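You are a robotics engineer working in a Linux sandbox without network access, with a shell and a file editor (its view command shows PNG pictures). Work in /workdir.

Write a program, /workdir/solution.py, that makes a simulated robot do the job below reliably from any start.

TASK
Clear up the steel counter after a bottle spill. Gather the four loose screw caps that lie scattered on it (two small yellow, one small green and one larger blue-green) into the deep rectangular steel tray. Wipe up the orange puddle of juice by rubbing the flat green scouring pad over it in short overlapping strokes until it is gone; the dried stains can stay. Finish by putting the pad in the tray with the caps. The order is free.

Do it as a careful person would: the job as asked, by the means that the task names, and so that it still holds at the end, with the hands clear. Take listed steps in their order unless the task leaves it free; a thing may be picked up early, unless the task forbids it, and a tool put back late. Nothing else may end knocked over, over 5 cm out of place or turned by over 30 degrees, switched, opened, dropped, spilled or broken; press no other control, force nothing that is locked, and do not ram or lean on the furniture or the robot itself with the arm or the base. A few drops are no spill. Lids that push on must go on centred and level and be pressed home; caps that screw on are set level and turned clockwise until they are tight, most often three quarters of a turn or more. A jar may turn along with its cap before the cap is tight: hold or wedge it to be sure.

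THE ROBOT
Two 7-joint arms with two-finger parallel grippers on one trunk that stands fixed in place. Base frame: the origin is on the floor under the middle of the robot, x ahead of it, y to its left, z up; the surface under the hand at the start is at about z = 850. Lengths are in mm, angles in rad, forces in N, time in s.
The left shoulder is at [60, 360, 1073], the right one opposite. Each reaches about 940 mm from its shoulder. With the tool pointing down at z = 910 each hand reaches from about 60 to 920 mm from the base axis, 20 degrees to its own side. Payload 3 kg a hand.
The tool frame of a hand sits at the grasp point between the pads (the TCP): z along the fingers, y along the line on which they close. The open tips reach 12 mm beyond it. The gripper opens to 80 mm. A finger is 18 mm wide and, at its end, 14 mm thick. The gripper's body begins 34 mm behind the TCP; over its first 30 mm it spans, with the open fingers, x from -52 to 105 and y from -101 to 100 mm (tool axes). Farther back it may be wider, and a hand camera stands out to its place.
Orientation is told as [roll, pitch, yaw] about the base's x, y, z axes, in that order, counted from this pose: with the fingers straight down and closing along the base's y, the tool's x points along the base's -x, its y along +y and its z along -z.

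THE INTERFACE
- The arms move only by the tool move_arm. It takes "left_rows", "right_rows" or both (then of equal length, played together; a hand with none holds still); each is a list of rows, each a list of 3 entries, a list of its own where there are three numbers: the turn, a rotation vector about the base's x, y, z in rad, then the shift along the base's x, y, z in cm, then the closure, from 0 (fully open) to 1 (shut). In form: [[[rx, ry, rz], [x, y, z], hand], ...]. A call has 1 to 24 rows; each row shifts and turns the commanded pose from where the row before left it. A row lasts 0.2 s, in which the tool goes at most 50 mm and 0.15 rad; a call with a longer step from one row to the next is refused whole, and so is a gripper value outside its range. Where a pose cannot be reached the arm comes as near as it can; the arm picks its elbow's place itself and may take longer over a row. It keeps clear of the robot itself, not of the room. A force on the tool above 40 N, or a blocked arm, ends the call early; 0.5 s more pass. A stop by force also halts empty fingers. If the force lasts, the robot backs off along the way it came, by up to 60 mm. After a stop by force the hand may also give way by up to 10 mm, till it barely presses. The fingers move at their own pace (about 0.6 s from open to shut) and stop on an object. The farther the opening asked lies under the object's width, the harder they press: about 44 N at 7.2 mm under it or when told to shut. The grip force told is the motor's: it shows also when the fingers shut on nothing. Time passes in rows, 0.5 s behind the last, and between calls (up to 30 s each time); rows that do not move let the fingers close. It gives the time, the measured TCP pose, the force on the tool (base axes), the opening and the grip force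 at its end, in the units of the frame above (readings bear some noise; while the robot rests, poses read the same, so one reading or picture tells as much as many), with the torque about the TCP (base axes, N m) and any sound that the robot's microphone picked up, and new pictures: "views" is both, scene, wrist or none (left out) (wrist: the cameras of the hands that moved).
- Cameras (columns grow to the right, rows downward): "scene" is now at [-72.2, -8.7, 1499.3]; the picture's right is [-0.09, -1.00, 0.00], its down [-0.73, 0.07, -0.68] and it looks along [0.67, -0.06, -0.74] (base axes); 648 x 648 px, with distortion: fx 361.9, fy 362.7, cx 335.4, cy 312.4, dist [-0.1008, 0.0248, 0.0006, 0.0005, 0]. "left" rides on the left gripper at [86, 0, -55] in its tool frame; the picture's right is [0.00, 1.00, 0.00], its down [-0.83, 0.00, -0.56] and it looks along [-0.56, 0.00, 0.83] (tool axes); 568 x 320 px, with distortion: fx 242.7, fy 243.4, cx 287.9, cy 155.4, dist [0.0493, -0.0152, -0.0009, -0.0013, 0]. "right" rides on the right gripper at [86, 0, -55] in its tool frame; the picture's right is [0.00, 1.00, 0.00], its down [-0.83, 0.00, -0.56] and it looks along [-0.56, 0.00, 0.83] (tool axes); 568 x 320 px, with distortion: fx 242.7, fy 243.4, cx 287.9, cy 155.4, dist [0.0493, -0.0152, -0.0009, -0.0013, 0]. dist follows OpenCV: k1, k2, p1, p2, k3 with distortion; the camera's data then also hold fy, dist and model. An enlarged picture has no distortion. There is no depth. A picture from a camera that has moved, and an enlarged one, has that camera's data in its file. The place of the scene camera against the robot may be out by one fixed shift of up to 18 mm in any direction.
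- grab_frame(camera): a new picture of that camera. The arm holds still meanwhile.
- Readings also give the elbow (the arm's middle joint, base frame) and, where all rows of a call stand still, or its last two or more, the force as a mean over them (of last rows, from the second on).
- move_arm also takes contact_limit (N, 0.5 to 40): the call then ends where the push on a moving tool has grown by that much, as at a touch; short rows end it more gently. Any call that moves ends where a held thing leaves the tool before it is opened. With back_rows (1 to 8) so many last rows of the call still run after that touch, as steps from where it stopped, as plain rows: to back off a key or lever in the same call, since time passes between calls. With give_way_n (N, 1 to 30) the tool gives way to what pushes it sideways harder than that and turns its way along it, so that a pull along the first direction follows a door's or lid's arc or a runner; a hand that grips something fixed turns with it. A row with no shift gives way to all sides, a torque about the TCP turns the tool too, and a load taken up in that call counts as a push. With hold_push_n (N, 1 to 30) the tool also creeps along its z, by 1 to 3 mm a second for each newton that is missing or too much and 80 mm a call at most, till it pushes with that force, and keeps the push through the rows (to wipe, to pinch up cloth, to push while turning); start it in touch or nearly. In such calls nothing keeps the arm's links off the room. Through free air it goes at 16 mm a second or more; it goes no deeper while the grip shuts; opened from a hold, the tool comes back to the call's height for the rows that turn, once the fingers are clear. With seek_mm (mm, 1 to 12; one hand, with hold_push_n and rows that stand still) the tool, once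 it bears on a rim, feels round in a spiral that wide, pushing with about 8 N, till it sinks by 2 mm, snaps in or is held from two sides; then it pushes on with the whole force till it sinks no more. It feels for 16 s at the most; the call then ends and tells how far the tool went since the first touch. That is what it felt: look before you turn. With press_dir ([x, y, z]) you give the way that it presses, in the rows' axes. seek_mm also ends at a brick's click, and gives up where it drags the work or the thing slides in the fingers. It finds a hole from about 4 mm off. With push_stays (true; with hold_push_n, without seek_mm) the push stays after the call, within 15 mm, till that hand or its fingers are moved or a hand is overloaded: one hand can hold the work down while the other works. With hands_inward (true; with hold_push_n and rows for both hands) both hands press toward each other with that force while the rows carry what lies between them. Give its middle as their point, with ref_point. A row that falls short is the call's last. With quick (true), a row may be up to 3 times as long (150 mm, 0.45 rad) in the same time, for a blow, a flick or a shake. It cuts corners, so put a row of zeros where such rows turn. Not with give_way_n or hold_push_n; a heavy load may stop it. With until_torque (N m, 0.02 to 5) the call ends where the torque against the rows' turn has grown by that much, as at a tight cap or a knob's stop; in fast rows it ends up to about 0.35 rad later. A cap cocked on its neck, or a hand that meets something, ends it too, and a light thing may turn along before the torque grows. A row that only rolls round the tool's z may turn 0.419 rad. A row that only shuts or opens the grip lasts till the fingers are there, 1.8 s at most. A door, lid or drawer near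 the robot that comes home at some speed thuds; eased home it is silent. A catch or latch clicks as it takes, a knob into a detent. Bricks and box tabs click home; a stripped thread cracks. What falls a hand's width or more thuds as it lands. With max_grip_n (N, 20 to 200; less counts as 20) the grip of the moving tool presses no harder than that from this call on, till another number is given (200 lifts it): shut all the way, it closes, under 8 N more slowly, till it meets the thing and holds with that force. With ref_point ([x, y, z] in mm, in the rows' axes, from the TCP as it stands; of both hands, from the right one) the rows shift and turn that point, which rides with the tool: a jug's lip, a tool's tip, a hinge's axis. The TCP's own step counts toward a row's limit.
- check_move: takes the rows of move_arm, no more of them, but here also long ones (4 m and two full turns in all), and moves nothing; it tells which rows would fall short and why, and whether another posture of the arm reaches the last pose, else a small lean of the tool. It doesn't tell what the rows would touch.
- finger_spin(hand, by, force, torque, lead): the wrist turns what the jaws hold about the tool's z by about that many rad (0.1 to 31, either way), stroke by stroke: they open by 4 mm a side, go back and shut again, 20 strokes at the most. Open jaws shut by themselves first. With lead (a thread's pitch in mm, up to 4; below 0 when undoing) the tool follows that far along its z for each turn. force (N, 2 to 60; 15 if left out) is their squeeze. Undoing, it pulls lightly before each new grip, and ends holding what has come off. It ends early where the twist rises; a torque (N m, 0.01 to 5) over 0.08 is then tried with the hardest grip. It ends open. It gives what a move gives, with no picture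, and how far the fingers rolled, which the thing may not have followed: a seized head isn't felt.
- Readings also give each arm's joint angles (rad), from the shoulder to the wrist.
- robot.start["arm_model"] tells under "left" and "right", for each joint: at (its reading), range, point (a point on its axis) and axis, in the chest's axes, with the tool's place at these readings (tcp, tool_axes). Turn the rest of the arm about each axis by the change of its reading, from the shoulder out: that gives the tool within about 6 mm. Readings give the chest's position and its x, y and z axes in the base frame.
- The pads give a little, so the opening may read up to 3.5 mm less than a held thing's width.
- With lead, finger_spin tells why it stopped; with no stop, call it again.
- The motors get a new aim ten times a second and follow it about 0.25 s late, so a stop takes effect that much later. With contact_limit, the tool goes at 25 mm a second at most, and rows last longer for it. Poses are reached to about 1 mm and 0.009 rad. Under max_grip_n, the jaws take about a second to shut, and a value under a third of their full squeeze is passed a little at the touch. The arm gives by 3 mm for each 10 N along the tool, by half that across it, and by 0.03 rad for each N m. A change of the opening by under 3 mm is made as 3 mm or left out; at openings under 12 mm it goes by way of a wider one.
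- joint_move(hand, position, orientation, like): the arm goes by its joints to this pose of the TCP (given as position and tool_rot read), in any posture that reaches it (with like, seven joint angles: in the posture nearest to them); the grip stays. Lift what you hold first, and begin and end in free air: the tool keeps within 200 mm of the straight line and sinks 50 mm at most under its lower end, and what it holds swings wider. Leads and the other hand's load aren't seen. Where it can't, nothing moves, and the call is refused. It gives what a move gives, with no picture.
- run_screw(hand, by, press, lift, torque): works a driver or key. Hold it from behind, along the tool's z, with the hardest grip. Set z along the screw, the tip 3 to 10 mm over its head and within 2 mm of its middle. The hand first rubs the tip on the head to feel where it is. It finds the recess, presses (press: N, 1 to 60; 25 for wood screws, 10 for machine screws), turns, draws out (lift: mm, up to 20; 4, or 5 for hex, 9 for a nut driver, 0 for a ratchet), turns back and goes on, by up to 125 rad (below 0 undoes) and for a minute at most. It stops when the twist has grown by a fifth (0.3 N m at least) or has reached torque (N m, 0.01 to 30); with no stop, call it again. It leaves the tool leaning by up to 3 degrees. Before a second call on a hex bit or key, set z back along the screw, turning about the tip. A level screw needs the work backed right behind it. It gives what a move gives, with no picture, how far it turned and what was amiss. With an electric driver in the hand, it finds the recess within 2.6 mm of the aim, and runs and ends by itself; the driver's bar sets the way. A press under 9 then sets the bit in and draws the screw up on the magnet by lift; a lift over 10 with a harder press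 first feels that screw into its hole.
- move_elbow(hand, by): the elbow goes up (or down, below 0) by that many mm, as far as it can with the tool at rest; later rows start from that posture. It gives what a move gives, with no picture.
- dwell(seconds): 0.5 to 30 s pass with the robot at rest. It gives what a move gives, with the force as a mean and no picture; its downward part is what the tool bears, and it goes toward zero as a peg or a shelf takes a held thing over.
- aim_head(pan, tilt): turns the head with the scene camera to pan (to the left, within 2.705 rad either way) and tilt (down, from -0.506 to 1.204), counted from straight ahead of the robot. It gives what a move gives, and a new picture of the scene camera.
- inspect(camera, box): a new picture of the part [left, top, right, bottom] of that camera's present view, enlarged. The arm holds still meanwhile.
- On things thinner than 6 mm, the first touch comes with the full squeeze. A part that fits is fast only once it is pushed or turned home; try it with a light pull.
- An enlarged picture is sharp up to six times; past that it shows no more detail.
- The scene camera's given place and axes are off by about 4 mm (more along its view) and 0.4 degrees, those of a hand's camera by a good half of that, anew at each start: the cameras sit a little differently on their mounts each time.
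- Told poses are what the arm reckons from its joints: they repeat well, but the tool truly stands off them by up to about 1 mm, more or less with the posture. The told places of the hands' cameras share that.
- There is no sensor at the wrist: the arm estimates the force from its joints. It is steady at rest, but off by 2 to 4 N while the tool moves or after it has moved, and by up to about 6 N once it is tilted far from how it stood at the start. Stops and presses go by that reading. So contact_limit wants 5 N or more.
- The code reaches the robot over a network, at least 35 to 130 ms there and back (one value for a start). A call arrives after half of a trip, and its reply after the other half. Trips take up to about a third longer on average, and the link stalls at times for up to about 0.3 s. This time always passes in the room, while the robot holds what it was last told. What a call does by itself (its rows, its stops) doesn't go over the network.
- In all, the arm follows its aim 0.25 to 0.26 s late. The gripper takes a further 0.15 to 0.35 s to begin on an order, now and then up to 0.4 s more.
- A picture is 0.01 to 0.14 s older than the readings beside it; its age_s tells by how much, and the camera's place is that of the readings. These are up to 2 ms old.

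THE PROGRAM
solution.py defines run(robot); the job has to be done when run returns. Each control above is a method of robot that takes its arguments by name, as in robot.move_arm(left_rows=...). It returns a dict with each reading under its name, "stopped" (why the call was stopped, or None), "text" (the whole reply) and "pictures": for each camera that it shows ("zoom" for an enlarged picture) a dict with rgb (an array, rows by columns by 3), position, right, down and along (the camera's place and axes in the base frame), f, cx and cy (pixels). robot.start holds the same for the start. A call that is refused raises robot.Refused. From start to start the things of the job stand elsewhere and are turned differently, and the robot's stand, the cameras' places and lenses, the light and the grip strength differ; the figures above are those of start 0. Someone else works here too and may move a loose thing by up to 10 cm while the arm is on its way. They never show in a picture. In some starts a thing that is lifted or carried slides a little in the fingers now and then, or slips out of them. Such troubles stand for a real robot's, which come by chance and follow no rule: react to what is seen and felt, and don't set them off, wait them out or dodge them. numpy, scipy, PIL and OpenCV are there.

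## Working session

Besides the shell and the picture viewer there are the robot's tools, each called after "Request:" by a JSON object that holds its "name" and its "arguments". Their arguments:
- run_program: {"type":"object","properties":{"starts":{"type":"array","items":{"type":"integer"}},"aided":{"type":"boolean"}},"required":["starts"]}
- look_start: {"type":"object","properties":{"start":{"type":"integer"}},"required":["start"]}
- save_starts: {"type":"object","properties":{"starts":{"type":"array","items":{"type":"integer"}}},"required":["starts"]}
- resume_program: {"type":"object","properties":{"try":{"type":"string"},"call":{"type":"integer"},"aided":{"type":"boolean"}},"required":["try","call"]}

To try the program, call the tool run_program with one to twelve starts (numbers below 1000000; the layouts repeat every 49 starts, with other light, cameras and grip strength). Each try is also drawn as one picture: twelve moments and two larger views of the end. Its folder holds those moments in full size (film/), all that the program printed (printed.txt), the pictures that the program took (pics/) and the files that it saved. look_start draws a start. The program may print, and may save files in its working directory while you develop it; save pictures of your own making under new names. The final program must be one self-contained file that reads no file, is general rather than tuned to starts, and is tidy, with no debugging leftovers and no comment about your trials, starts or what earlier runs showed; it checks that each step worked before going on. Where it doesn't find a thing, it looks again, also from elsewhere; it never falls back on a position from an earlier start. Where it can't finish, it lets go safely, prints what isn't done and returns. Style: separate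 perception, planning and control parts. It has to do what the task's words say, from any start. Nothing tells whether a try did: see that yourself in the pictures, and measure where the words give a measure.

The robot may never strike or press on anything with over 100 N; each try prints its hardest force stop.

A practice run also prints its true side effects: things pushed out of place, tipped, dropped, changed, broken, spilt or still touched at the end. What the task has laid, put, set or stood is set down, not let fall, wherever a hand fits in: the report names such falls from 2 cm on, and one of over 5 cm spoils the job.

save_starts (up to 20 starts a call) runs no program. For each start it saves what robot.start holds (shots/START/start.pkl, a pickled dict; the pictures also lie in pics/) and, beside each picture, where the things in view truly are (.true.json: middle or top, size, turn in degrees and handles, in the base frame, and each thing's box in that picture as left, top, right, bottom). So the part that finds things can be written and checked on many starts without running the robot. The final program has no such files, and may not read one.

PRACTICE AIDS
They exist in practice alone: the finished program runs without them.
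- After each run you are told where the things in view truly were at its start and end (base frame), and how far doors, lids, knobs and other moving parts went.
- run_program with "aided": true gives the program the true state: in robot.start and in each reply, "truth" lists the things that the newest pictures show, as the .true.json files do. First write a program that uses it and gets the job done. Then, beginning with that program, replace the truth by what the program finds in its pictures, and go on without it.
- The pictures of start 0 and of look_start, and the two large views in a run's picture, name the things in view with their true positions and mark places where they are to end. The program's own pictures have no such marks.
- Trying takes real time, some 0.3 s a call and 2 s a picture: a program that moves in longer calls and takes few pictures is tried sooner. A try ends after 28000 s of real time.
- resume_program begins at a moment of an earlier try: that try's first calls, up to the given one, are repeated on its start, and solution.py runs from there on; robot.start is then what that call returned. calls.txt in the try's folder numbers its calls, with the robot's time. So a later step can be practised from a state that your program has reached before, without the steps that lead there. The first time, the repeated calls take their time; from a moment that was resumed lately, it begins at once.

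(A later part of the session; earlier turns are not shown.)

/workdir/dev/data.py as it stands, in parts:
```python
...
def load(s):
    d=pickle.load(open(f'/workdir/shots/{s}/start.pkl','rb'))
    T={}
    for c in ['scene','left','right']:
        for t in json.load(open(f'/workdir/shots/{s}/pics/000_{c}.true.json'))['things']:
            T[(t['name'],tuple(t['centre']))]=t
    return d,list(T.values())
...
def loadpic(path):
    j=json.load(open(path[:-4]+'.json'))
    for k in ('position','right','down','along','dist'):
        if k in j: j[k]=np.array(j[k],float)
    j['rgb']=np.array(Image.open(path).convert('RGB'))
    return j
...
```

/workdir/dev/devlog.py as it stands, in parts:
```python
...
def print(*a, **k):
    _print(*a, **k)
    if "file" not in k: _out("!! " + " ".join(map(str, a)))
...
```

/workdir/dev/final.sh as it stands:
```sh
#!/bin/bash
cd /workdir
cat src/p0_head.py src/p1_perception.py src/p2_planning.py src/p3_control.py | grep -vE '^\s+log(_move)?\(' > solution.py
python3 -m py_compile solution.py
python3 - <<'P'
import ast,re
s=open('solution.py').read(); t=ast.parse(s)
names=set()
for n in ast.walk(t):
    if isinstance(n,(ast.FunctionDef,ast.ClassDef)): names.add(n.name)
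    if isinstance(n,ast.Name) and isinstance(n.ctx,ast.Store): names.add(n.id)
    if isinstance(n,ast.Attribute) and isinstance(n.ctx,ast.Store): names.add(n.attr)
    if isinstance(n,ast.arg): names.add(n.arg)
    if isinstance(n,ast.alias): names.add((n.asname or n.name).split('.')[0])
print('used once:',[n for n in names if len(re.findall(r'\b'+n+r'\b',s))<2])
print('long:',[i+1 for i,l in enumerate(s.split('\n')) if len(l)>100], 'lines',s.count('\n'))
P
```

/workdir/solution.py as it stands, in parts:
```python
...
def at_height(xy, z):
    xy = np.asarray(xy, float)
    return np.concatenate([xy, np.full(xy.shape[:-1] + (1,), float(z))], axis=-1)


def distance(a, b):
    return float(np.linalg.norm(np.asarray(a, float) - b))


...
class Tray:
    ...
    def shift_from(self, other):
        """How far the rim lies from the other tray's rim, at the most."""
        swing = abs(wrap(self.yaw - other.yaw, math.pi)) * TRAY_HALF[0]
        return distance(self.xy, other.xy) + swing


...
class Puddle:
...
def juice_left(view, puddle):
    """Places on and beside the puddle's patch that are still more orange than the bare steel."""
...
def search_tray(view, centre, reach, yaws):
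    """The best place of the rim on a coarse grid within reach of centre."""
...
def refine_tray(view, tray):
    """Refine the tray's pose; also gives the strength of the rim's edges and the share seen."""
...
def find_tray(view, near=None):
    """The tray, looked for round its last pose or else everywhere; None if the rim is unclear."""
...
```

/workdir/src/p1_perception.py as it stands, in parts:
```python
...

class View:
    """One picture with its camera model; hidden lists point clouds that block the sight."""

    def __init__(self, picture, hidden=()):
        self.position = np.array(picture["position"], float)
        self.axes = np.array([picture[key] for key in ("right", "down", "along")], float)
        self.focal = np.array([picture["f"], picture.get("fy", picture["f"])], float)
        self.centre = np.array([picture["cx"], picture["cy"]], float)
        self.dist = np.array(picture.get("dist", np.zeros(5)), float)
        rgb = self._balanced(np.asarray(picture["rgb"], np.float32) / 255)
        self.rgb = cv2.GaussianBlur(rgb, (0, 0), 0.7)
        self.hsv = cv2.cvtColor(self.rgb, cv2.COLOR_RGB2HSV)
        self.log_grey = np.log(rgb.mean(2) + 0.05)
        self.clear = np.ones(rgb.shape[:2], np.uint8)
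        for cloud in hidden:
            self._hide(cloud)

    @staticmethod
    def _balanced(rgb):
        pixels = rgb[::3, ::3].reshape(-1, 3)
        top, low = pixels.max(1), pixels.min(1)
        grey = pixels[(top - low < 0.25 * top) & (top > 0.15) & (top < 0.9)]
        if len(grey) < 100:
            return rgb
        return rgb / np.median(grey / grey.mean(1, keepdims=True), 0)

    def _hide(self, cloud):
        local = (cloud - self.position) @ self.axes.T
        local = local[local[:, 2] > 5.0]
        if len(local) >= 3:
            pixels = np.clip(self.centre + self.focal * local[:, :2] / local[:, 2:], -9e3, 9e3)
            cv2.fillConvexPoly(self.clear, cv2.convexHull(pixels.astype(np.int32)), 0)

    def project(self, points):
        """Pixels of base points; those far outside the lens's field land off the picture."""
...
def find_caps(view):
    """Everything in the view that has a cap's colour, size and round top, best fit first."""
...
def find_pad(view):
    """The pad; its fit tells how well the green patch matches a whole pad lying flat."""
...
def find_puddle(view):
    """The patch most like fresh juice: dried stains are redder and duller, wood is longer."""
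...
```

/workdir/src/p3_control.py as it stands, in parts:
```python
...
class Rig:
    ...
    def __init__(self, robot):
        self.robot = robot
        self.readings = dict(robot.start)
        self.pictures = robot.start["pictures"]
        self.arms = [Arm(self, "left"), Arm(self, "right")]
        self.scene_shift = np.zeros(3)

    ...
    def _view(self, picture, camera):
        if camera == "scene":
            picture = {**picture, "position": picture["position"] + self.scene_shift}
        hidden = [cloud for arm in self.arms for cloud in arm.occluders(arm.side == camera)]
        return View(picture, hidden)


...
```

View /workdir/dev/m0.png

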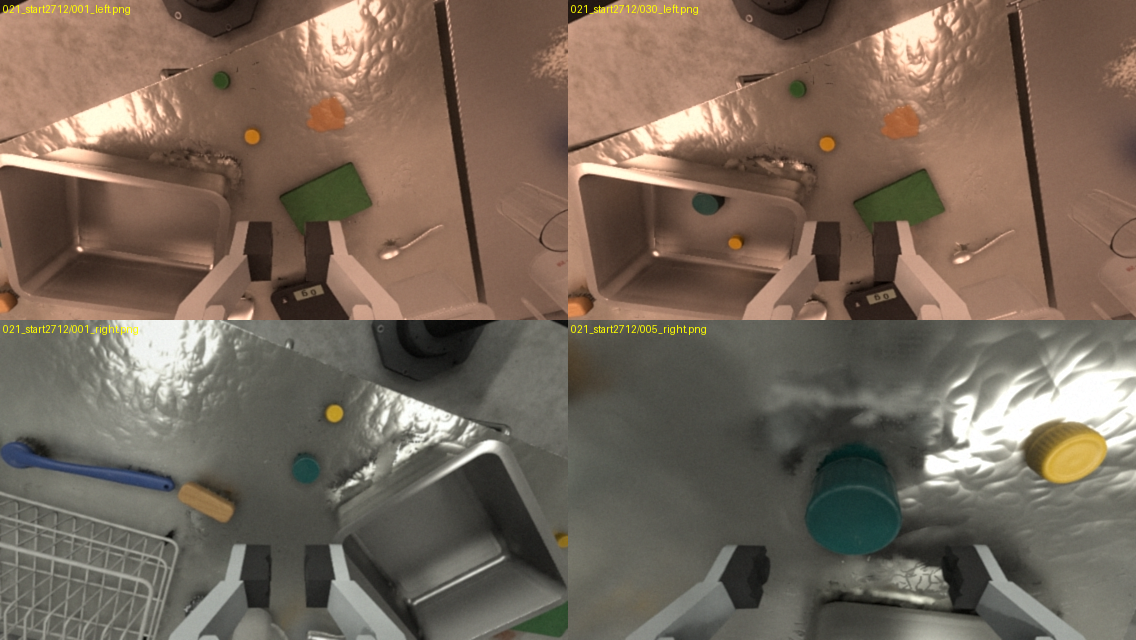

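```bash
cd /workdir; cat > dev/t17.py <<'E'
import glob,os,re,numpy as np
from PIL import Image
def cast(f):
    a=np.asarray(Image.open(f).convert('RGB'),np.float32)[::3,::3].reshape(-1,3)/255
    a=a[(a.max(1)>.15)&(a.max(1)<.9)]
    c=np.median(a/a.mean(1,keepdims=True),0); return c, np.median(a.mean(1))
seen={}
for r in sorted(glob.glob('runs/*'))+sorted(glob.glob('shots/*')):
    s=re.search(r'(\d+)$',r)[1]
    if s in seen or not os.path.exists(r+'/pics/000_left.png'): continue
    seen[s]=[(cast(f'{r}/pics/000_{c}.png')) for c in ('scene','left','right')]
rows=[(1-c.min()/c.max(),s,k,c.round(2),round(float(v),2)) for s,x in seen.items() for k,(c,v) in enumerate(x)]
rows.sort(key=lambda r:-r[0]); print(len(rows))
for r in rows[:12]: print(round(float(r[0]),2),*r[1:])
print(np.percentile([r[0] for r in rows],[25,50,75,90,95]).round(2), np.percentile([r[4] for r in rows],[0,5,50,95,100]))
print([cast(f)[0].round(2).tolist() for f in sorted(glob.glob('runs/021_start2712/pics/*left.png'))[:14]])
print([cast(f)[0].round(2).tolist() for f in sorted(glob.glob('runs/021_start38081/pics/*left.png'))])
E
python3 dev/t17.py
```

```text
195
0.37 2712 1 [1.26 0.96 0.79] 0.41
0.18 27 1 [1.09 1.01 0.9 ] 0.4
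0.17 29 1 [1.1  0.99 0.91] 0.38
0.16 600026 2 [1.08 1.01 0.91] 0.45
0.15 24 2 [1.07 1.01 0.91] 0.39
0.14 27 2 [1.07 1.01 0.92] 0.4
0.14 12 1 [1.07 1.   0.92] 0.46
0.14 12 0 [1.07 1.   0.93] 0.46
0.13 1 2 [1.07 1.01 0.93] 0.35
0.13 14 2 [1.06 1.01 0.93] 0.34
0.11 604919 2 [0.93 1.02 1.05] 0.48
0.11 15 2 [1.06 1.   0.94] 0.46
[0.03 0.05 0.07 0.1  0.12] [0.32 0.35 0.42 0.48 0.57]
[[1.2599999904632568, 0.9599999785423279, 0.7900000214576721], [1.2599999904632568, 0.9599999785423279, 0.7799999713897705], [1.2599999904632568, 0.9599999785423279, 0.7900000214576721], [1.2599999904632568, 0.9599999785423279, 0.7799999713897705], [1.2599999904632568, 0.9599999785423279, 0.7799999713897705], [1.2599999904632568, 0.9599999785423279, 0.7799999713897705], [1.2599999904632568, 0.9599999785423279, 0.7799999713897705], [1.2599999904632568, 0.9599999785423279, 0.7799999713897705], [1.2599999904632568, 0.9599999785423279, 0.7900000214576721], [1.2599999904632568, 0.9599999785423279, 0.7799999713897705], [1.2599999904632568, 0.9599999785423279, 0.7799999713897705], [1.2599999904632568, 0.9599999785423279, 0.7799999713897705], [1.2599999904632568, 0.9599999785423279, 0.7799999713897705], [1.2599999904632568, 0.9599999785423279, 0.7799999713897705]]
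[[1.0399999618530273, 1.0099999904632568, 0.949999988079071], [1.0499999523162842, 1.0099999904632568, 0.9399999976158142], [1.0499999523162842, 1.0099999904632568, 0.9399999976158142], [1.0499999523162842, 1.0199999809265137, 0.9300000071525574], [1.0499999523162842, 1.0099999904632568, 0.9399999976158142], [1.0499999523162842, 1.0099999904632568, 0.9399999976158142], [1.0499999523162842, 1.0099999904632568, 0.9399999976158142], [1.0499999523162842, 1.0199999809265137, 0.9300000071525574], [1.0499999523162842, 1.0099999904632568, 0.9399999976158142], [1.0499999523162842, 1.0099999904632568, 0.9399999976158142], [1.0499999523162842, 1.0199999809265137, 0.9300000071525574], [1.0499999523162842, 1.0199999809265137, 0.9300000071525574], [1.0499999523162842, 1.0199999809265137, 0.9300000071525574], [1.0499999523162842, 1.0099999904632568, 0.9300000071525574], [1.0499999523162842, 1.0099999904632568, 0.9300000071525574], [1.0499999523162842, 1.0099999904632568, 0.9399999976158142], [1.0499999523162842, 1.0099999904632568, 0.9399999976158142]]
```

```bash
cd /workdir; python3 -c "
import random; random.seed(5)
for b in range(10): print([49*random.randrange(20,20000)+random.randrange(31) for _ in range(20)])"; df -h /workdir | tail -1
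```

```text
[411133, 576657, 852012, 748597, 400840, 84259, 252794, 597913, 396863, 874016, 922481, 22024, 348942, 449727, 626274, 116477, 715208, 213297, 9512, 346950]
[267273, 268284, 504583, 320330, 329775, 317109, 616282, 35585, 667140, 234914, 105556, 484832, 969336, 6389, 543510, 498635, 492416, 507988, 773627, 283760]
[412316, 37711, 575238, 650083, 882564, 673467, 605266, 15547, 76021, 291471, 316494, 396096, 743096, 823848, 843445, 744117, 947928, 590722, 475987, 696173]
[147349, 548081, 583227, 238934, 443626, 876269, 502663, 509609, 285940, 126538, 240025, 497610, 260311, 78892, 965415, 652681, 382076, 954629, 402696, 678164]
[90434, 53533, 793467, 333400, 906628, 214150, 665423, 272012, 599862, 95332, 676356, 227668, 272799, 729199, 784757, 511085, 440960, 755739, 236183, 606303]
[854786, 289022, 802696, 544444, 144075, 438223, 881047, 808315, 102288, 572097, 944251, 56080, 491824, 899025, 451904, 780774, 472782, 547007, 287795, 19566]
[879231, 403476, 440426, 464742, 804355, 573507, 440726, 555879, 656807, 277906, 723153, 537791, 228748, 267791, 582247, 767251, 127570, 669933, 933613, 676601]
[889227, 435633, 45331, 257905, 709147, 291165, 290835, 68174, 364222, 87934, 215358, 510512, 292447, 311461, 58225, 748094, 611590, 116540, 329091, 601475]
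[563757, 448181, 659371, 185732, 879659, 58866, 484858, 475072, 824092, 933655, 565535, 208361, 658096, 906422, 865400, 751566, 252712, 615507, 766929, 320735]
[214492, 146815, 2511, 174254, 909469, 867059, 523536, 907002, 690129, 364379, 468994, 610748, 256338, 954626, 483939, 404116, 32546, 494670, 460800, 766752]
/dev/vda        252G  3.3G   78G   5% /
```

Request:
{"name": "save_starts", "arguments": {"starts": [411133,576657,852012,748597,400840,84259,252794,597913,396863,874016,922481,22024,348942,449727,626274,116477,715208,213297,9512,346950]}}

```text
shots/411133: start.pkl, pics/000_scene.true.json, pics/000_right.true.json, pics/000_left.true.json
shots/576657: start.pkl, pics/000_scene.true.json, pics/000_right.true.json, pics/000_left.true.json
shots/852012: start.pkl, pics/000_scene.true.json, pics/000_right.true.json, pics/000_left.true.json
shots/748597: start.pkl, pics/000_scene.true.json, pics/000_right.true.json, pics/000_left.true.json
shots/400840: start.pkl, pics/000_scene.true.json, pics/000_right.true.json, pics/000_left.true.json
shots/84259: start.pkl, pics/000_scene.true.json, pics/000_right.true.json, pics/000_left.true.json
shots/252794: start.pkl, pics/000_scene.true.json, pics/000_right.true.json, pics/000_left.true.json
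shots/597913: start.pkl, pics/000_scene.true.json, pics/000_right.true.json, pics/000_left.true.json
shots/396863: start.pkl, pics/000_scene.true.json, pics/000_right.true.json, pics/000_left.true.json
shots/874016: start.pkl, pics/000_scene.true.json, pics/000_right.true.json, pics/000_left.true.json
shots/922481: start.pkl, pics/000_scene.true.json, pics/000_right.true.json, pics/000_left.true.json
shots/22024: start.pkl, pics/000_scene.true.json, pics/000_right.true.json, pics/000_left.true.json
shots/348942: start.pkl, pics/000_scene.true.json, pics/000_right.true.json, pics/000_left.true.json
shots/449727: start.pkl, pics/000_scene.true.json, pics/000_right.true.json, pics/000_left.true.json
shots/626274: start.pkl, pics/000_scene.true.json, pics/000_right.true.json, pics/000_left.true.json
shots/116477: start.pkl, pics/000_scene.true.json, pics/000_right.true.json, pics/000_left.true.json
shots/715208: start.pkl, pics/000_scene.true.json, pics/000_right.true.json, pics/000_left.true.json
shots/213297: start.pkl, pics/000_scene.true.json, pics/000_right.true.json, pics/000_left.true.json
shots/9512: start.pkl, pics/000_scene.true.json, pics/000_right.true.json, pics/000_left.true.json
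shots/346950: start.pkl, pics/000_scene.true.json, pics/000_right.true.json, pics/000_left.true.json
```

Request:
{"name": "save_starts", "arguments": {"starts": [267273,268284,504583,320330,329775,317109,616282,35585,667140,234914,105556,484832,969336,6389,543510,498635,492416,507988,773627,283760]}}

```text
shots/267273: start.pkl, pics/000_scene.true.json, pics/000_right.true.json, pics/000_left.true.json
shots/268284: start.pkl, pics/000_scene.true.json, pics/000_right.true.json, pics/000_left.true.json
shots/504583: start.pkl, pics/000_scene.true.json, pics/000_right.true.json, pics/000_left.true.json
shots/320330: start.pkl, pics/000_scene.true.json, pics/000_right.true.json, pics/000_left.true.json
shots/329775: start.pkl, pics/000_scene.true.json, pics/000_right.true.json, pics/000_left.true.json
shots/317109: start.pkl, pics/000_scene.true.json, pics/000_right.true.json, pics/000_left.true.json
shots/616282: start.pkl, pics/000_scene.true.json, pics/000_right.true.json, pics/000_left.true.json
shots/35585: start.pkl, pics/000_scene.true.json, pics/000_right.true.json, pics/000_left.true.json
shots/667140: start.pkl, pics/000_scene.true.json, pics/000_right.true.json, pics/000_left.true.json
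shots/234914: start.pkl, pics/000_scene.true.json, pics/000_right.true.json, pics/000_left.true.json
shots/105556: start.pkl, pics/000_scene.true.json, pics/000_right.true.json, pics/000_left.true.json
shots/484832: start.pkl, pics/000_scene.true.json, pics/000_right.true.json, pics/000_left.true.json
shots/969336: start.pkl, pics/000_scene.true.json, pics/000_right.true.json, pics/000_left.true.json
shots/6389: start.pkl, pics/000_scene.true.json, pics/000_right.true.json, pics/000_left.true.json
shots/543510: start.pkl, pics/000_scene.true.json, pics/000_right.true.json, pics/000_left.true.json
shots/498635: start.pkl, pics/000_scene.true.json, pics/000_right.true.json, pics/000_left.true.json
shots/492416: start.pkl, pics/000_scene.true.json, pics/000_right.true.json, pics/000_left.true.json
shots/507988: start.pkl, pics/000_scene.true.json, pics/000_right.true.json, pics/000_left.true.json
shots/773627: start.pkl, pics/000_scene.true.json, pics/000_right.true.json, pics/000_left.true.json
shots/283760: start.pkl, pics/000_scene.true.json, pics/000_right.true.json, pics/000_left.true.json
```

Request:
{"name": "save_starts", "arguments": {"starts": [412316,37711,575238,650083,882564,673467,605266,15547,76021,291471,316494,396096,743096,823848,843445,744117,947928,590722,475987,696173]}}

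```text
shots/412316: start.pkl, pics/000_scene.true.json, pics/000_right.true.json, pics/000_left.true.json
shots/37711: start.pkl, pics/000_scene.true.json, pics/000_right.true.json, pics/000_left.true.json
shots/575238: start.pkl, pics/000_scene.true.json, pics/000_right.true.json, pics/000_left.true.json
shots/650083: start.pkl, pics/000_scene.true.json, pics/000_right.true.json, pics/000_left.true.json
shots/882564: start.pkl, pics/000_scene.true.json, pics/000_right.true.json, pics/000_left.true.json
shots/673467: start.pkl, pics/000_scene.true.json, pics/000_right.true.json, pics/000_left.true.json
shots/605266: start.pkl, pics/000_scene.true.json, pics/000_right.true.json, pics/000_left.true.json
shots/15547: start.pkl, pics/000_scene.true.json, pics/000_right.true.json, pics/000_left.true.json
shots/76021: start.pkl, pics/000_scene.true.json, pics/000_right.true.json, pics/000_left.true.json
shots/291471: start.pkl, pics/000_scene.true.json, pics/000_right.true.json, pics/000_left.true.json
shots/316494: start.pkl, pics/000_scene.true.json, pics/000_right.true.json, pics/000_left.true.json
shots/396096: start.pkl, pics/000_scene.true.json, pics/000_right.true.json, pics/000_left.true.json
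shots/743096: start.pkl, pics/000_scene.true.json, pics/000_right.true.json, pics/000_left.true.json
shots/823848: start.pkl, pics/000_scene.true.json, pics/000_right.true.json, pics/000_left.true.json
shots/843445: start.pkl, pics/000_scene.true.json, pics/000_right.true.json, pics/000_left.true.json
shots/744117: start.pkl, pics/000_scene.true.json, pics/000_right.true.json, pics/000_left.true.json
shots/947928: start.pkl, pics/000_scene.true.json, pics/000_right.true.json, pics/000_left.true.json
shots/590722: start.pkl, pics/000_scene.true.json, pics/000_right.true.json, pics/000_left.true.json
shots/475987: start.pkl, pics/000_scene.true.json, pics/000_right.true.json, pics/000_left.true.json
shots/696173: start.pkl, pics/000_scene.true.json, pics/000_right.true.json, pics/000_left.true.json
```

Request:
{"name": "save_starts", "arguments": {"starts": [147349,548081,583227,238934,443626,876269,502663,509609,285940,126538,240025,497610,260311,78892,965415,652681,382076,954629,402696,678164]}}

```text
shots/147349: start.pkl, pics/000_scene.true.json, pics/000_right.true.json, pics/000_left.true.json
shots/548081: start.pkl, pics/000_scene.true.json, pics/000_right.true.json, pics/000_left.true.json
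shots/583227: start.pkl, pics/000_scene.true.json, pics/000_right.true.json, pics/000_left.true.json
shots/238934: start.pkl, pics/000_scene.true.json, pics/000_right.true.json, pics/000_left.true.json
shots/443626: start.pkl, pics/000_scene.true.json, pics/000_right.true.json, pics/000_left.true.json
shots/876269: start.pkl, pics/000_scene.true.json, pics/000_right.true.json, pics/000_left.true.json
shots/502663: start.pkl, pics/000_scene.true.json, pics/000_right.true.json, pics/000_left.true.json
shots/509609: start.pkl, pics/000_scene.true.json, pics/000_right.true.json, pics/000_left.true.json
shots/285940: start.pkl, pics/000_scene.true.json, pics/000_right.true.json, pics/000_left.true.json
shots/126538: start.pkl, pics/000_scene.true.json, pics/000_right.true.json, pics/000_left.true.json
shots/240025: start.pkl, pics/000_scene.true.json, pics/000_right.true.json, pics/000_left.true.json
shots/497610: start.pkl, pics/000_scene.true.json, pics/000_right.true.json, pics/000_left.true.json
shots/260311: start.pkl, pics/000_scene.true.json, pics/000_right.true.json, pics/000_left.true.json
shots/78892: start.pkl, pics/000_scene.true.json, pics/000_right.true.json, pics/000_left.true.json
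shots/965415: start.pkl, pics/000_scene.true.json, pics/000_right.true.json, pics/000_left.true.json
shots/652681: start.pkl, pics/000_scene.true.json, pics/000_right.true.json, pics/000_left.true.json
shots/382076: start.pkl, pics/000_scene.true.json, pics/000_right.true.json, pics/000_left.true.json
shots/954629: start.pkl, pics/000_scene.true.json, pics/000_right.true.json, pics/000_left.true.json
shots/402696: start.pkl, pics/000_scene.true.json, pics/000_right.true.json, pics/000_left.true.json
shots/678164: start.pkl, pics/000_scene.true.json, pics/000_right.true.json, pics/000_left.true.json
```

Request:
{"name": "save_starts", "arguments": {"starts": [90434,53533,793467,333400,906628,214150,665423,272012,599862,95332,676356,227668,272799,729199,784757,511085,440960,755739,236183,606303]}}

```text
shots/90434: start.pkl, pics/000_scene.true.json, pics/000_right.true.json, pics/000_left.true.json
shots/53533: start.pkl, pics/000_scene.true.json, pics/000_right.true.json, pics/000_left.true.json
shots/793467: start.pkl, pics/000_scene.true.json, pics/000_right.true.json, pics/000_left.true.json
shots/333400: start.pkl, pics/000_scene.true.json, pics/000_right.true.json, pics/000_left.true.json
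shots/906628: start.pkl, pics/000_scene.true.json, pics/000_right.true.json, pics/000_left.true.json
shots/214150: start.pkl, pics/000_scene.true.json, pics/000_right.true.json, pics/000_left.true.json
shots/665423: start.pkl, pics/000_scene.true.json, pics/000_right.true.json, pics/000_left.true.json
shots/272012: start.pkl, pics/000_scene.true.json, pics/000_right.true.json, pics/000_left.true.json
shots/599862: start.pkl, pics/000_scene.true.json, pics/000_right.true.json, pics/000_left.true.json
shots/95332: start.pkl, pics/000_scene.true.json, pics/000_right.true.json, pics/000_left.true.json
shots/676356: start.pkl, pics/000_scene.true.json, pics/000_right.true.json, pics/000_left.true.json
shots/227668: start.pkl, pics/000_scene.true.json, pics/000_right.true.json, pics/000_left.true.json
shots/272799: start.pkl, pics/000_scene.true.json, pics/000_right.true.json, pics/000_left.true.json
shots/729199: start.pkl, pics/000_scene.true.json, pics/000_right.true.json, pics/000_left.true.json
shots/784757: start.pkl, pics/000_scene.true.json, pics/000_right.true.json, pics/000_left.true.json
shots/511085: start.pkl, pics/000_scene.true.json, pics/000_right.true.json, pics/000_left.true.json
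shots/440960: start.pkl, pics/000_scene.true.json, pics/000_right.true.json, pics/000_left.true.json
shots/755739: start.pkl, pics/000_scene.true.json, pics/000_right.true.json, pics/000_left.true.json
shots/236183: start.pkl, pics/000_scene.true.json, pics/000_right.true.json, pics/000_left.true.json
shots/606303: start.pkl, pics/000_scene.true.json, pics/000_right.true.json, pics/000_left.true.json
```

Request:
{"name": "save_starts", "arguments": {"starts": [854786,289022,802696,544444,144075,438223,881047,808315,102288,572097,944251,56080,491824,899025,451904,780774,472782,547007,287795,19566]}}

```text
shots/854786: start.pkl, pics/000_scene.true.json, pics/000_right.true.json, pics/000_left.true.json
shots/289022: start.pkl, pics/000_scene.true.json, pics/000_right.true.json, pics/000_left.true.json
shots/802696: start.pkl, pics/000_scene.true.json, pics/000_right.true.json, pics/000_left.true.json
shots/544444: start.pkl, pics/000_scene.true.json, pics/000_right.true.json, pics/000_left.true.json
shots/144075: start.pkl, pics/000_scene.true.json, pics/000_right.true.json, pics/000_left.true.json
shots/438223: start.pkl, pics/000_scene.true.json, pics/000_right.true.json, pics/000_left.true.json
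shots/881047: start.pkl, pics/000_scene.true.json, pics/000_right.true.json, pics/000_left.true.json
shots/808315: start.pkl, pics/000_scene.true.json, pics/000_right.true.json, pics/000_left.true.json
shots/102288: start.pkl, pics/000_scene.true.json, pics/000_right.true.json, pics/000_left.true.json
shots/572097: start.pkl, pics/000_scene.true.json, pics/000_right.true.json, pics/000_left.true.json
shots/944251: start.pkl, pics/000_scene.true.json, pics/000_right.true.json, pics/000_left.true.json
shots/56080: start.pkl, pics/000_scene.true.json, pics/000_right.true.json, pics/000_left.true.json
shots/491824: start.pkl, pics/000_scene.true.json, pics/000_right.true.json, pics/000_left.true.json
shots/899025: start.pkl, pics/000_scene.true.json, pics/000_right.true.json, pics/000_left.true.json
shots/451904: start.pkl, pics/000_scene.true.json, pics/000_right.true.json, pics/000_left.true.json
shots/780774: start.pkl, pics/000_scene.true.json, pics/000_right.true.json, pics/000_left.true.json
shots/472782: start.pkl, pics/000_scene.true.json, pics/000_right.true.json, pics/000_left.true.json
shots/547007: start.pkl, pics/000_scene.true.json, pics/000_right.true.json, pics/000_left.true.json
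shots/287795: start.pkl, pics/000_scene.true.json, pics/000_right.true.json, pics/000_left.true.json
shots/19566: start.pkl, pics/000_scene.true.json, pics/000_right.true.json, pics/000_left.true.json
```

Request:
{"name": "save_starts", "arguments": {"starts": [879231,403476,440426,464742,804355,573507,440726,555879,656807,277906,723153,537791,228748,267791,582247,767251,127570,669933,933613,676601]}}

```text
shots/879231: start.pkl, pics/000_scene.true.json, pics/000_right.true.json, pics/000_left.true.json
shots/403476: start.pkl, pics/000_scene.true.json, pics/000_right.true.json, pics/000_left.true.json
shots/440426: start.pkl, pics/000_scene.true.json, pics/000_right.true.json, pics/000_left.true.json
shots/464742: start.pkl, pics/000_scene.true.json, pics/000_right.true.json, pics/000_left.true.json
shots/804355: start.pkl, pics/000_scene.true.json, pics/000_right.true.json, pics/000_left.true.json
shots/573507: start.pkl, pics/000_scene.true.json, pics/000_right.true.json, pics/000_left.true.json
shots/440726: start.pkl, pics/000_scene.true.json, pics/000_right.true.json, pics/000_left.true.json
shots/555879: start.pkl, pics/000_scene.true.json, pics/000_right.true.json, pics/000_left.true.json
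shots/656807: start.pkl, pics/000_scene.true.json, pics/000_right.true.json, pics/000_left.true.json
shots/277906: start.pkl, pics/000_scene.true.json, pics/000_right.true.json, pics/000_left.true.json
shots/723153: start.pkl, pics/000_scene.true.json, pics/000_right.true.json, pics/000_left.true.json
shots/537791: start.pkl, pics/000_scene.true.json, pics/000_right.true.json, pics/000_left.true.json
shots/228748: start.pkl, pics/000_scene.true.json, pics/000_right.true.json, pics/000_left.true.json
shots/267791: start.pkl, pics/000_scene.true.json, pics/000_right.true.json, pics/000_left.true.json
shots/582247: start.pkl, pics/000_scene.true.json, pics/000_right.true.json, pics/000_left.true.json
shots/767251: start.pkl, pics/000_scene.true.json, pics/000_right.true.json, pics/000_left.true.json
shots/127570: start.pkl, pics/000_scene.true.json, pics/000_right.true.json, pics/000_left.true.json
shots/669933: start.pkl, pics/000_scene.true.json, pics/000_right.true.json, pics/000_left.true.json
shots/933613: start.pkl, pics/000_scene.true.json, pics/000_right.true.json, pics/000_left.true.json
shots/676601: start.pkl, pics/000_scene.true.json, pics/000_right.true.json, pics/000_left.true.json
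```

```bash
cd /workdir; cat > dev/t18.py <<'E'
import glob,os,re,numpy as np,cv2,pickle
from PIL import Image
def stats(f):
    im=np.asarray(Image.open(f).convert('RGB'),np.float32)/255
    a=im[::3,::3].reshape(-1,3); v=np.median(a.mean(1)); clip=(a.max(1)>.98).mean()
    a=a[(a.max(1)>.1)&(a.max(1)<.9)]
    c=np.median(a/a.mean(1,keepdims=True),0)
    g=im.mean(2); hp=g-cv2.medianBlur(g,5)
    noise=np.median(np.abs(hp))*255
    d=im[...,0]-im[...,2]; cn=np.median(np.abs(d-cv2.blur(d,(7,7))))*255
    g1=np.hypot(*np.gradient(cv2.GaussianBlur(g,(0,0),.6))); g2=np.hypot(*np.gradient(cv2.GaussianBlur(g,(0,0),2.5)))
    sharp=np.percentile(g1,99.5)/np.percentile(g2,99.5)
    return dict(cast=1-c.min()/c.max(),c=c.round(2),v=v,clip=clip,noise=noise,cn=cn,sharp=sharp,f=f)
seen={}
for r in sorted(glob.glob('runs/*'))+sorted(glob.glob('shots/*')):
    s=re.search(r'(\d+)$',r)[1]
    if s in seen or not os.path.exists(r+'/pics/000_left.png'): continue
    seen[s]=[stats(f'{r}/pics/000_{c}.png') for c in ('scene','left','right')]
R=[x for v in seen.values() for x in v]; print(len(R)); pickle.dump(R,open('/tmp/R.pkl','wb'))
nm=lambda r:re.sub(r'runs/\d+_start|shots/|pics/000_|\.png','',r['f'])
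for k,sg in (('cast',-1),('v',1),('v',-1),('clip',-1),('noise',-1),('cn',-1),('sharp',1)):
    R.sort(key=lambda r:sg*r[k])
    print(k,'median %.2f'%np.median([r[k] for r in R]),' '.join('%s=%.2f'%(nm(r),r[k])+(str(r['c']) if k=='cast' else '') for r in R[:7]))
E
python3 dev/t18.py
```

```text
615
cast median 0.05 2712/left=0.37[1.26 0.95 0.79] 272012/right=0.25[1.16 0.97 0.86] 320330/right=0.19[1.1  1.   0.89] 267791/left=0.19[0.89 1.02 1.09] 277906/right=0.18[1.1  1.01 0.89] 933613/scene=0.18[1.1  0.99 0.9 ] 27/left=0.18[1.09 1.01 0.9 ]
v median 0.41 268284/right=0.28 2/left=0.31 3/right=0.31 213297/left=0.32 906628/left=0.32 9825/right=0.32 667140/right=0.33
v median 0.41 784068/scene=0.72 58717/scene=0.57 396863/right=0.56 484832/scene=0.56 922481/scene=0.55 260311/scene=0.55 37711/left=0.55
clip median 0.00 784068/scene=0.12 396863/right=0.03 260311/scene=0.03 58717/scene=0.03 541/left=0.03 272012/right=0.02 922481/scene=0.02
noise median 1.00 8/right=2.00 27/right=2.00 541/left=1.67 484832/scene=1.67 17/right=1.67 104583/right=1.67 346950/right=1.67
cn median 0.61 27/right=1.22 277906/right=1.20 933613/scene=1.20 8/right=1.18 543510/right=1.18 17/right=1.18 804355/scene=1.18
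sharp median 2.48 888884/left=1.84 35585/left=1.86 291471/left=1.89 95332/left=1.90 234914/left=1.90 438223/right=1.91 665423/left=1.93
```

```bash
cd /workdir; cp solution.py /tmp/sol_clean1.py; python3 - <<'E'
def sub(p,a,b):
    s=open(p).read(); assert s.count(a)==1,(p,a,s.count(a)); open(p,'w').write(s.replace(a,b))
P1,P2,P3='src/p1_perception.py','src/p2_planning.py','src/p3_control.py'
sub(P1,'''class View:
    """One picture with its camera model; hidden lists point clouds that block the sight."""

    def __init__(self, picture, hidden=()):
''','''def colour_cast(picture, known=None):
    """The channels' gains on grey steel: what most of the picture shows, or what is near known."""
    pixels = np.asarray(picture["rgb"], np.float32)[::3, ::3].reshape(-1, 3) / 255
    pixels = pixels[(pixels.max(1) > 0.08) & (pixels.max(1) < 0.9)]
    shares = pixels / pixels.mean(1, keepdims=True)
    if known is None:
        known = np.median(shares, 0) if len(shares) else np.ones(3, np.float32)
    grey = shares[np.ptp(shares / known, axis=1) < 0.25]
    return np.median(grey, 0) if len(grey) > 100 else known


class View:
    """One picture with its camera model; hidden lists point clouds that block the sight."""

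    def __init__(self, picture, cast=None, hidden=()):
''')
sub(P1,'''        rgb = self._balanced(np.asarray(picture["rgb"], np.float32) / 255)
''','''        rgb = np.asarray(picture["rgb"], np.float32) / 255 / colour_cast(picture, cast)
''')
sub(P1,'''    @staticmethod
    def _balanced(rgb):
        pixels = rgb[::3, ::3].reshape(-1, 3)
        top, low = pixels.max(1), pixels.min(1)
        grey = pixels[(top - low < 0.25 * top) & (top > 0.15) & (top < 0.9)]
        if len(grey) < 100:
            return rgb
        return rgb / np.median(grey / grey.mean(1, keepdims=True), 0)

''','')
sub(P3,'''        self.pictures = robot.start["pictures"]
''','''        self.pictures = robot.start["pictures"]
        self.tints = {camera: colour_cast(picture) for camera, picture in self.pictures.items()}
''')
sub(P3,'return View(picture, hidden)','return View(picture, self.tints.get(camera), hidden)')
s=open(P1).read().replace('def __init__(self, picture, cast=None,','def __init__(self, picture, tint=None,').replace('colour_cast(picture, cast)','colour_cast(picture, tint)'); open(P1,'w').write(s)
E
dev/final.sh; cat > dev/t19.py <<'E'
import sys,glob,numpy as np
sys.path.insert(0,'/workdir'); sys.path.insert(0,'/workdir/dev')
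import solution as S, data
np.set_printoptions(precision=2,suppress=True)
for f in sorted(glob.glob('runs/021_start2712/pics/*left.png'))[1:4]+sorted(glob.glob('runs/021_start2712/pics/*left.png'))[20:22]+['runs/021_start784068/pics/001_scene.png','runs/021_start784068/pics/001_left.png']:
    v=S.View(data.loadpic(f)); p=S.find_pad(v); q=S.find_puddle(v)
    print(f[-14:],[(c.kind.colour,c.xy.round().tolist(),round(c.fit,2),v.hsv[tuple(v.project(S.at_height(c.xy,850+c.kind.height)).round().astype(int)[::-1])].round(2)) for c in S.find_caps(v)],p and (p.xy,round(p.fit,2)),q and (q.xy,v.hsv[tuple(v.project(S.at_height(q.xy,850)).round().astype(int)[::-1])]))
E
python3 dev/t19.py | sed 's/, dtype=float32//g; s/array//g'
```

```text
used once: []
long: [] lines 1460
s/001_left.png [('green', [436.0, 79.0], 0.76, ([119.72,   0.43,   0.28])), ('yellow', [537.0, 90.0], 0.71, ([44.31,  0.79,  0.59]))] (([697.07, 170.97]), 0.85) (([547.62, 220.3 ]), ([29.6 ,  0.42,  0.53]))
s/029_left.png [('green', [433.0, 80.0], 0.85, ([120.51,   0.49,   0.32])), ('yellow', [529.0, 89.0], 0.79, ([45.98,  0.84,  0.62]))] None None
s/030_left.png [('green', [436.0, 79.0], 0.74, ([120.39,   0.45,   0.29])), ('teal', [563.0, -154.0], 0.72, ([181.6 ,   0.4 ,   0.25])), ('yellow', [537.0, 90.0], 0.71, ([44.96,  0.8 ,  0.59])), ('yellow', [664.0, -157.0], 0.68, ([44.72,  0.81,  0.58]))] (([696.85, 170.92]), 0.78) (([547.39, 220.5 ]), ([28.47,  0.41,  0.54]))
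s/071_left.png [('yellow', [541.0, 93.0], 0.92, ([40.83,  0.53,  0.53])), ('green', [433.0, 53.0], 0.76, ([196.65,   0.28,   1.1 ]))] (([700.21, 170.77]), 0.96) (([552.39, 211.99]), ([28.8 ,  0.48,  0.5 ]))
s/072_left.png [('green', [436.0, 80.0], 0.74, ([122.49,   0.46,   0.27])), ('yellow', [537.0, 90.0], 0.71, ([44.79,  0.82,  0.55])), ('teal', [562.0, -153.0], 0.71, ([181.25,   0.39,   0.24])), ('yellow', [663.0, -156.0], 0.69, ([45.07,  0.82,  0.55]))] (([696.48, 171.04]), 0.77) (([547.12, 220.27]), ([29.27,  0.43,  0.51]))
/001_scene.png [('green', [302.0, 74.0], 0.67, ([136.12,   0.59,   0.46])), ('teal', [585.0, -420.0], 0.64, ([180.73,   0.45,   0.44])), ('green', [454.0, 82.0], 0.62, ([124.45,   0.46,   0.4 ])), ('yellow', [484.0, -411.0], 0.58, ([50.01,  0.6 ,  0.98])), ('yellow', [557.0, 92.0], 0.57, ([42.79,  0.6 ,  0.76]))] (([666.1 , 172.59]), 0.87) (([513.47, 222.64]), ([29.06,  0.41,  0.79]))
s/001_left.png [('green', [435.0, 79.0], 0.74, ([127.27,   0.49,   0.27])), ('yellow', [535.0, 89.0], 0.72, ([44.37,  0.79,  0.59]))] (([645.18, 169.22]), 0.9) (([495.69, 218.99]), ([28.6 ,  0.43,  0.54]))
```

```bash
cd /workdir; cat > dev/t20.py <<'E'
import sys,glob,numpy as np,cv2,collections,re
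sys.path.insert(0,'/workdir'); sys.path.insert(0,'/workdir/dev')
import solution as S, data
from multiprocessing import Pool
def deg(rgb,k):
    r=np.random.default_rng(0); a=rgb.astype(np.float32); n=lambda s:r.normal(0,s,a.shape[:2]+(1,))*.8+r.normal(0,s,a.shape)*.6
    a={'warm':lambda:a*[1.3,.95,.75],'cool':lambda:a*[.75,1.02,1.28],'green':lambda:a*[.88,1.16,.88],
       'over':lambda:a*1.75,'under':lambda:a*.5+n(1.5),'blur':lambda:cv2.GaussianBlur(a,(0,0),1.8)+n(1.5),'grain':lambda:a+n(8)}[k]()
    return np.clip(a,0,255).round().astype(np.uint8)
K=['warm','cool','green','over','under','blur','grain']
def one(f):
    cv2.setNumThreads(1)
    pic=data.loadpic(f); v=S.View(pic); cam='scene' if 'scene' in f else 'zoom' if 'zoom' in f else 'wrist'
    out=[]
    if cam=='zoom':
        c=v.cast([np.array(v.clear.shape[::-1])/2],850)[0]
        pud=S.Puddle(c+33*np.array([[1,0],[0,1],[-1,0],[0,-1.]]),c,3000)
        for k in K: out.append((k,'zoom clean',len(S.juice_left(S.View({**pic,'rgb':deg(pic['rgb'],k)}),pud))<20,f))
        return out
    caps=[c for c in S.find_caps(v) if c.fit>(.5 if cam=='scene' else .68) and c.xy[0]>290]; pad=S.find_pad(v); pud=S.find_puddle(v)
    first=bool(re.search(r'/00[12]_',f)) and (cam=='scene' or '002' in f)
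    tray=first and S.find_tray(v)
    for k in K:
        w=S.View({**pic,'rgb':deg(pic['rgb'],k)}); got=S.find_caps(w)
        for c in caps: out.append((k,f'{cam} {c.kind.colour}',any(g.kind==c.kind and S.distance(g.xy,c.xy)<(8 if cam=='scene' else 4) for g in got),f))
        if pad and pad.fit>.75:
            p=S.find_pad(w); out.append((k,f'{cam} pad',bool(p and S.distance(p.xy,pad.xy)<8),f))
        if pud and re.search(r'/00[12]_',f):
            p=S.find_puddle(w); out.append((k,f'{cam} puddle',bool(p and S.distance(p.xy,pud.xy)<8),f))
        if tray:
            t=S.find_tray(w,tray); out.append((k,f'{cam} tray',bool(t and t.shift_from(tray)<8),f))
    return out
fs=[]
for r in sys.argv[1:]:
    fs+=[f for f in sorted(glob.glob(f'runs/{r}/pics/*.png')) if '000_' not in f and ('scene' not in f or '001_' in f)]
with Pool(2) as P: R=sum(P.map(one,fs),[])
T=collections.defaultdict(lambda:[0,0])
for k,w,ok,f in R: T[w,k][0]+=not ok; T[w,k][1]+=1
print('%-14s'%'misses',*['%6s'%k for k in K])
for w in sorted({w for w,_ in T}): print('%-14s'%w,*['%6d'%T[w,k][0] for k in K],' of',T[w,K[0]][1])
import pickle; pickle.dump([r for r in R if not r[2]],open('/tmp/miss.pkl','wb'))
E
time python3 dev/t20.py 021_start196052 021_start38081 021_start604919 021_start44562 021_start343367 021_start979979
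```

```text
misses           warm   cool  green   over  under   blur  grain
scene green         0      0      0      0      0      1      0  of 9
scene pad           0      0      0      0      0      0      0  of 6
scene puddle        0      0      0      0      0      0      0  of 6
scene teal          0      0      0      0      0      0      0  of 6
scene tray          0      0      0      0      1      1      0  of 6
scene yellow        0      0      0      2      0      0      0  of 12
wrist green         1      0      0      0      2      2      0  of 39
wrist pad           0      0      0      0      0      0      0  of 31
wrist puddle        0      0      0      0      0      0      0  of 6
wrist teal          0      0      0      0      0      3      0  of 40
wrist tray          0      0      0      0      0      1      0  of 6
wrist yellow        0      2      0      2      0      0      0  of 140
zoom clean          0      0      0      0      0      0      0  of 12
real	1m14.306s
user	2m21.887s
sys	0m1.977s
```

```bash
cd /workdir; cat > dev/t21.py <<'E'
import sys,pickle,numpy as np,re
sys.path.insert(0,'/workdir'); sys.path.insert(0,'/workdir/dev')
import solution as S, data
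src=open('dev/t20.py').read(); exec(src[src.index('def deg'):src.index("K=[")])
fm=lambda cs,col:[(c.xy.round().astype(int).tolist(),round(c.fit,2)) for c in cs if c.kind.colour==col]
for k,w,ok,f in pickle.load(open('/tmp/miss.pkl','rb')):
    pic=data.loadpic(f); v=S.View(pic); d=S.View({**pic,'rgb':deg(pic['rgb'],k)}); col=w.split()[1]
    if col=='tray':
        t=S.find_tray(v); r=S.refine_tray(d,S.search_tray(d,t.xy,130,t.yaw+np.radians(np.arange(-40,41,2.))))
        print(k,w,f[14:],'shift %.0f'%r[0].shift_from(t),np.round(r[1:],2))
    else: print(k,w,f[14:].replace('/pics',''),'z%d'%v.position[2],fm(S.find_caps(v),col),'->',fm(S.find_caps(d),col))
E
python3 dev/t21.py
```

```text
Traceback (most recent call last):
  File "/workdir/dev/t21.py", line 7, in <module>
    pic=data.loadpic(f); v=S.View(pic); d=S.View({**pic,'rgb':deg(pic['rgb'],k)}); col=w.split()[1]
                                                              ~~~^^^^^^^^^^^^^^
  File "<string>", line 3, in deg
  File "<string>", line 4, in <lambda>
NameError: name 'cv2' is not defined
```

```bash
cd /workdir; sed -i 's/import sys,pickle,numpy as np,re/import sys,pickle,numpy as np,re,cv2/' dev/t21.py; python3 dev/t21.py
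```

```text
blur wrist tray 196052/pics/002_right.png shift 9 [1.49 0.89]
cool wrist yellow 196052/003_right.png z1050 [([432, -403], 0.88)] -> []
under wrist green 196052/031_left.png z942 [([399, 77], 0.92)] -> []
over wrist yellow 38081/001_right.png z1253 [([350, -398], 0.78)] -> []
over scene yellow 38081/001_scene.png z1505 [([371, -411], 0.64), ([447, 98], 0.62)] -> [([447, 98], 0.63)]
under scene tray 38081/pics/001_scene.png shift 10 [1.34 1.  ]
blur scene tray 38081/pics/001_scene.png shift 9 [1.18 1.  ]
blur wrist green 38081/029_left.png z1048 [([314, 81], 0.84)] -> [([312, 85], 0.8)]
blur wrist teal 38081/029_left.png z1048 [([554, -105], 0.75)] -> []
under wrist green 38081/039_left.png z952 [([473, -164], 0.84)] -> []
blur scene green 604919/001_scene.png z1492 [([297, 79], 0.63), ([460, 88], 0.58)] -> [([300, 81], 0.54)]
cool wrist yellow 604919/015_right.png z1048 [([472, -395], 0.79)] -> [([445, -371], 0.63)]
blur wrist teal 604919/015_right.png z1048 [([570, -126], 0.68)] -> []
warm wrist green 604919/031_left.png z943 [([441, 81], 0.94)] -> []
blur wrist teal 44562/015_right.png z1047 [([457, -122], 0.7)] -> []
over wrist yellow 343367/003_right.png z1049 [([363, -452], 0.9)] -> []
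over scene yellow 979979/001_scene.png z1513 [([486, -414], 0.61), ([558, 88], 0.6)] -> [([558, 88], 0.61)]
blur wrist green 979979/047_left.png z1048 [([517, -132], 0.86), ([678, 228], 0.74)] -> [([518, -132], 0.8)]
```

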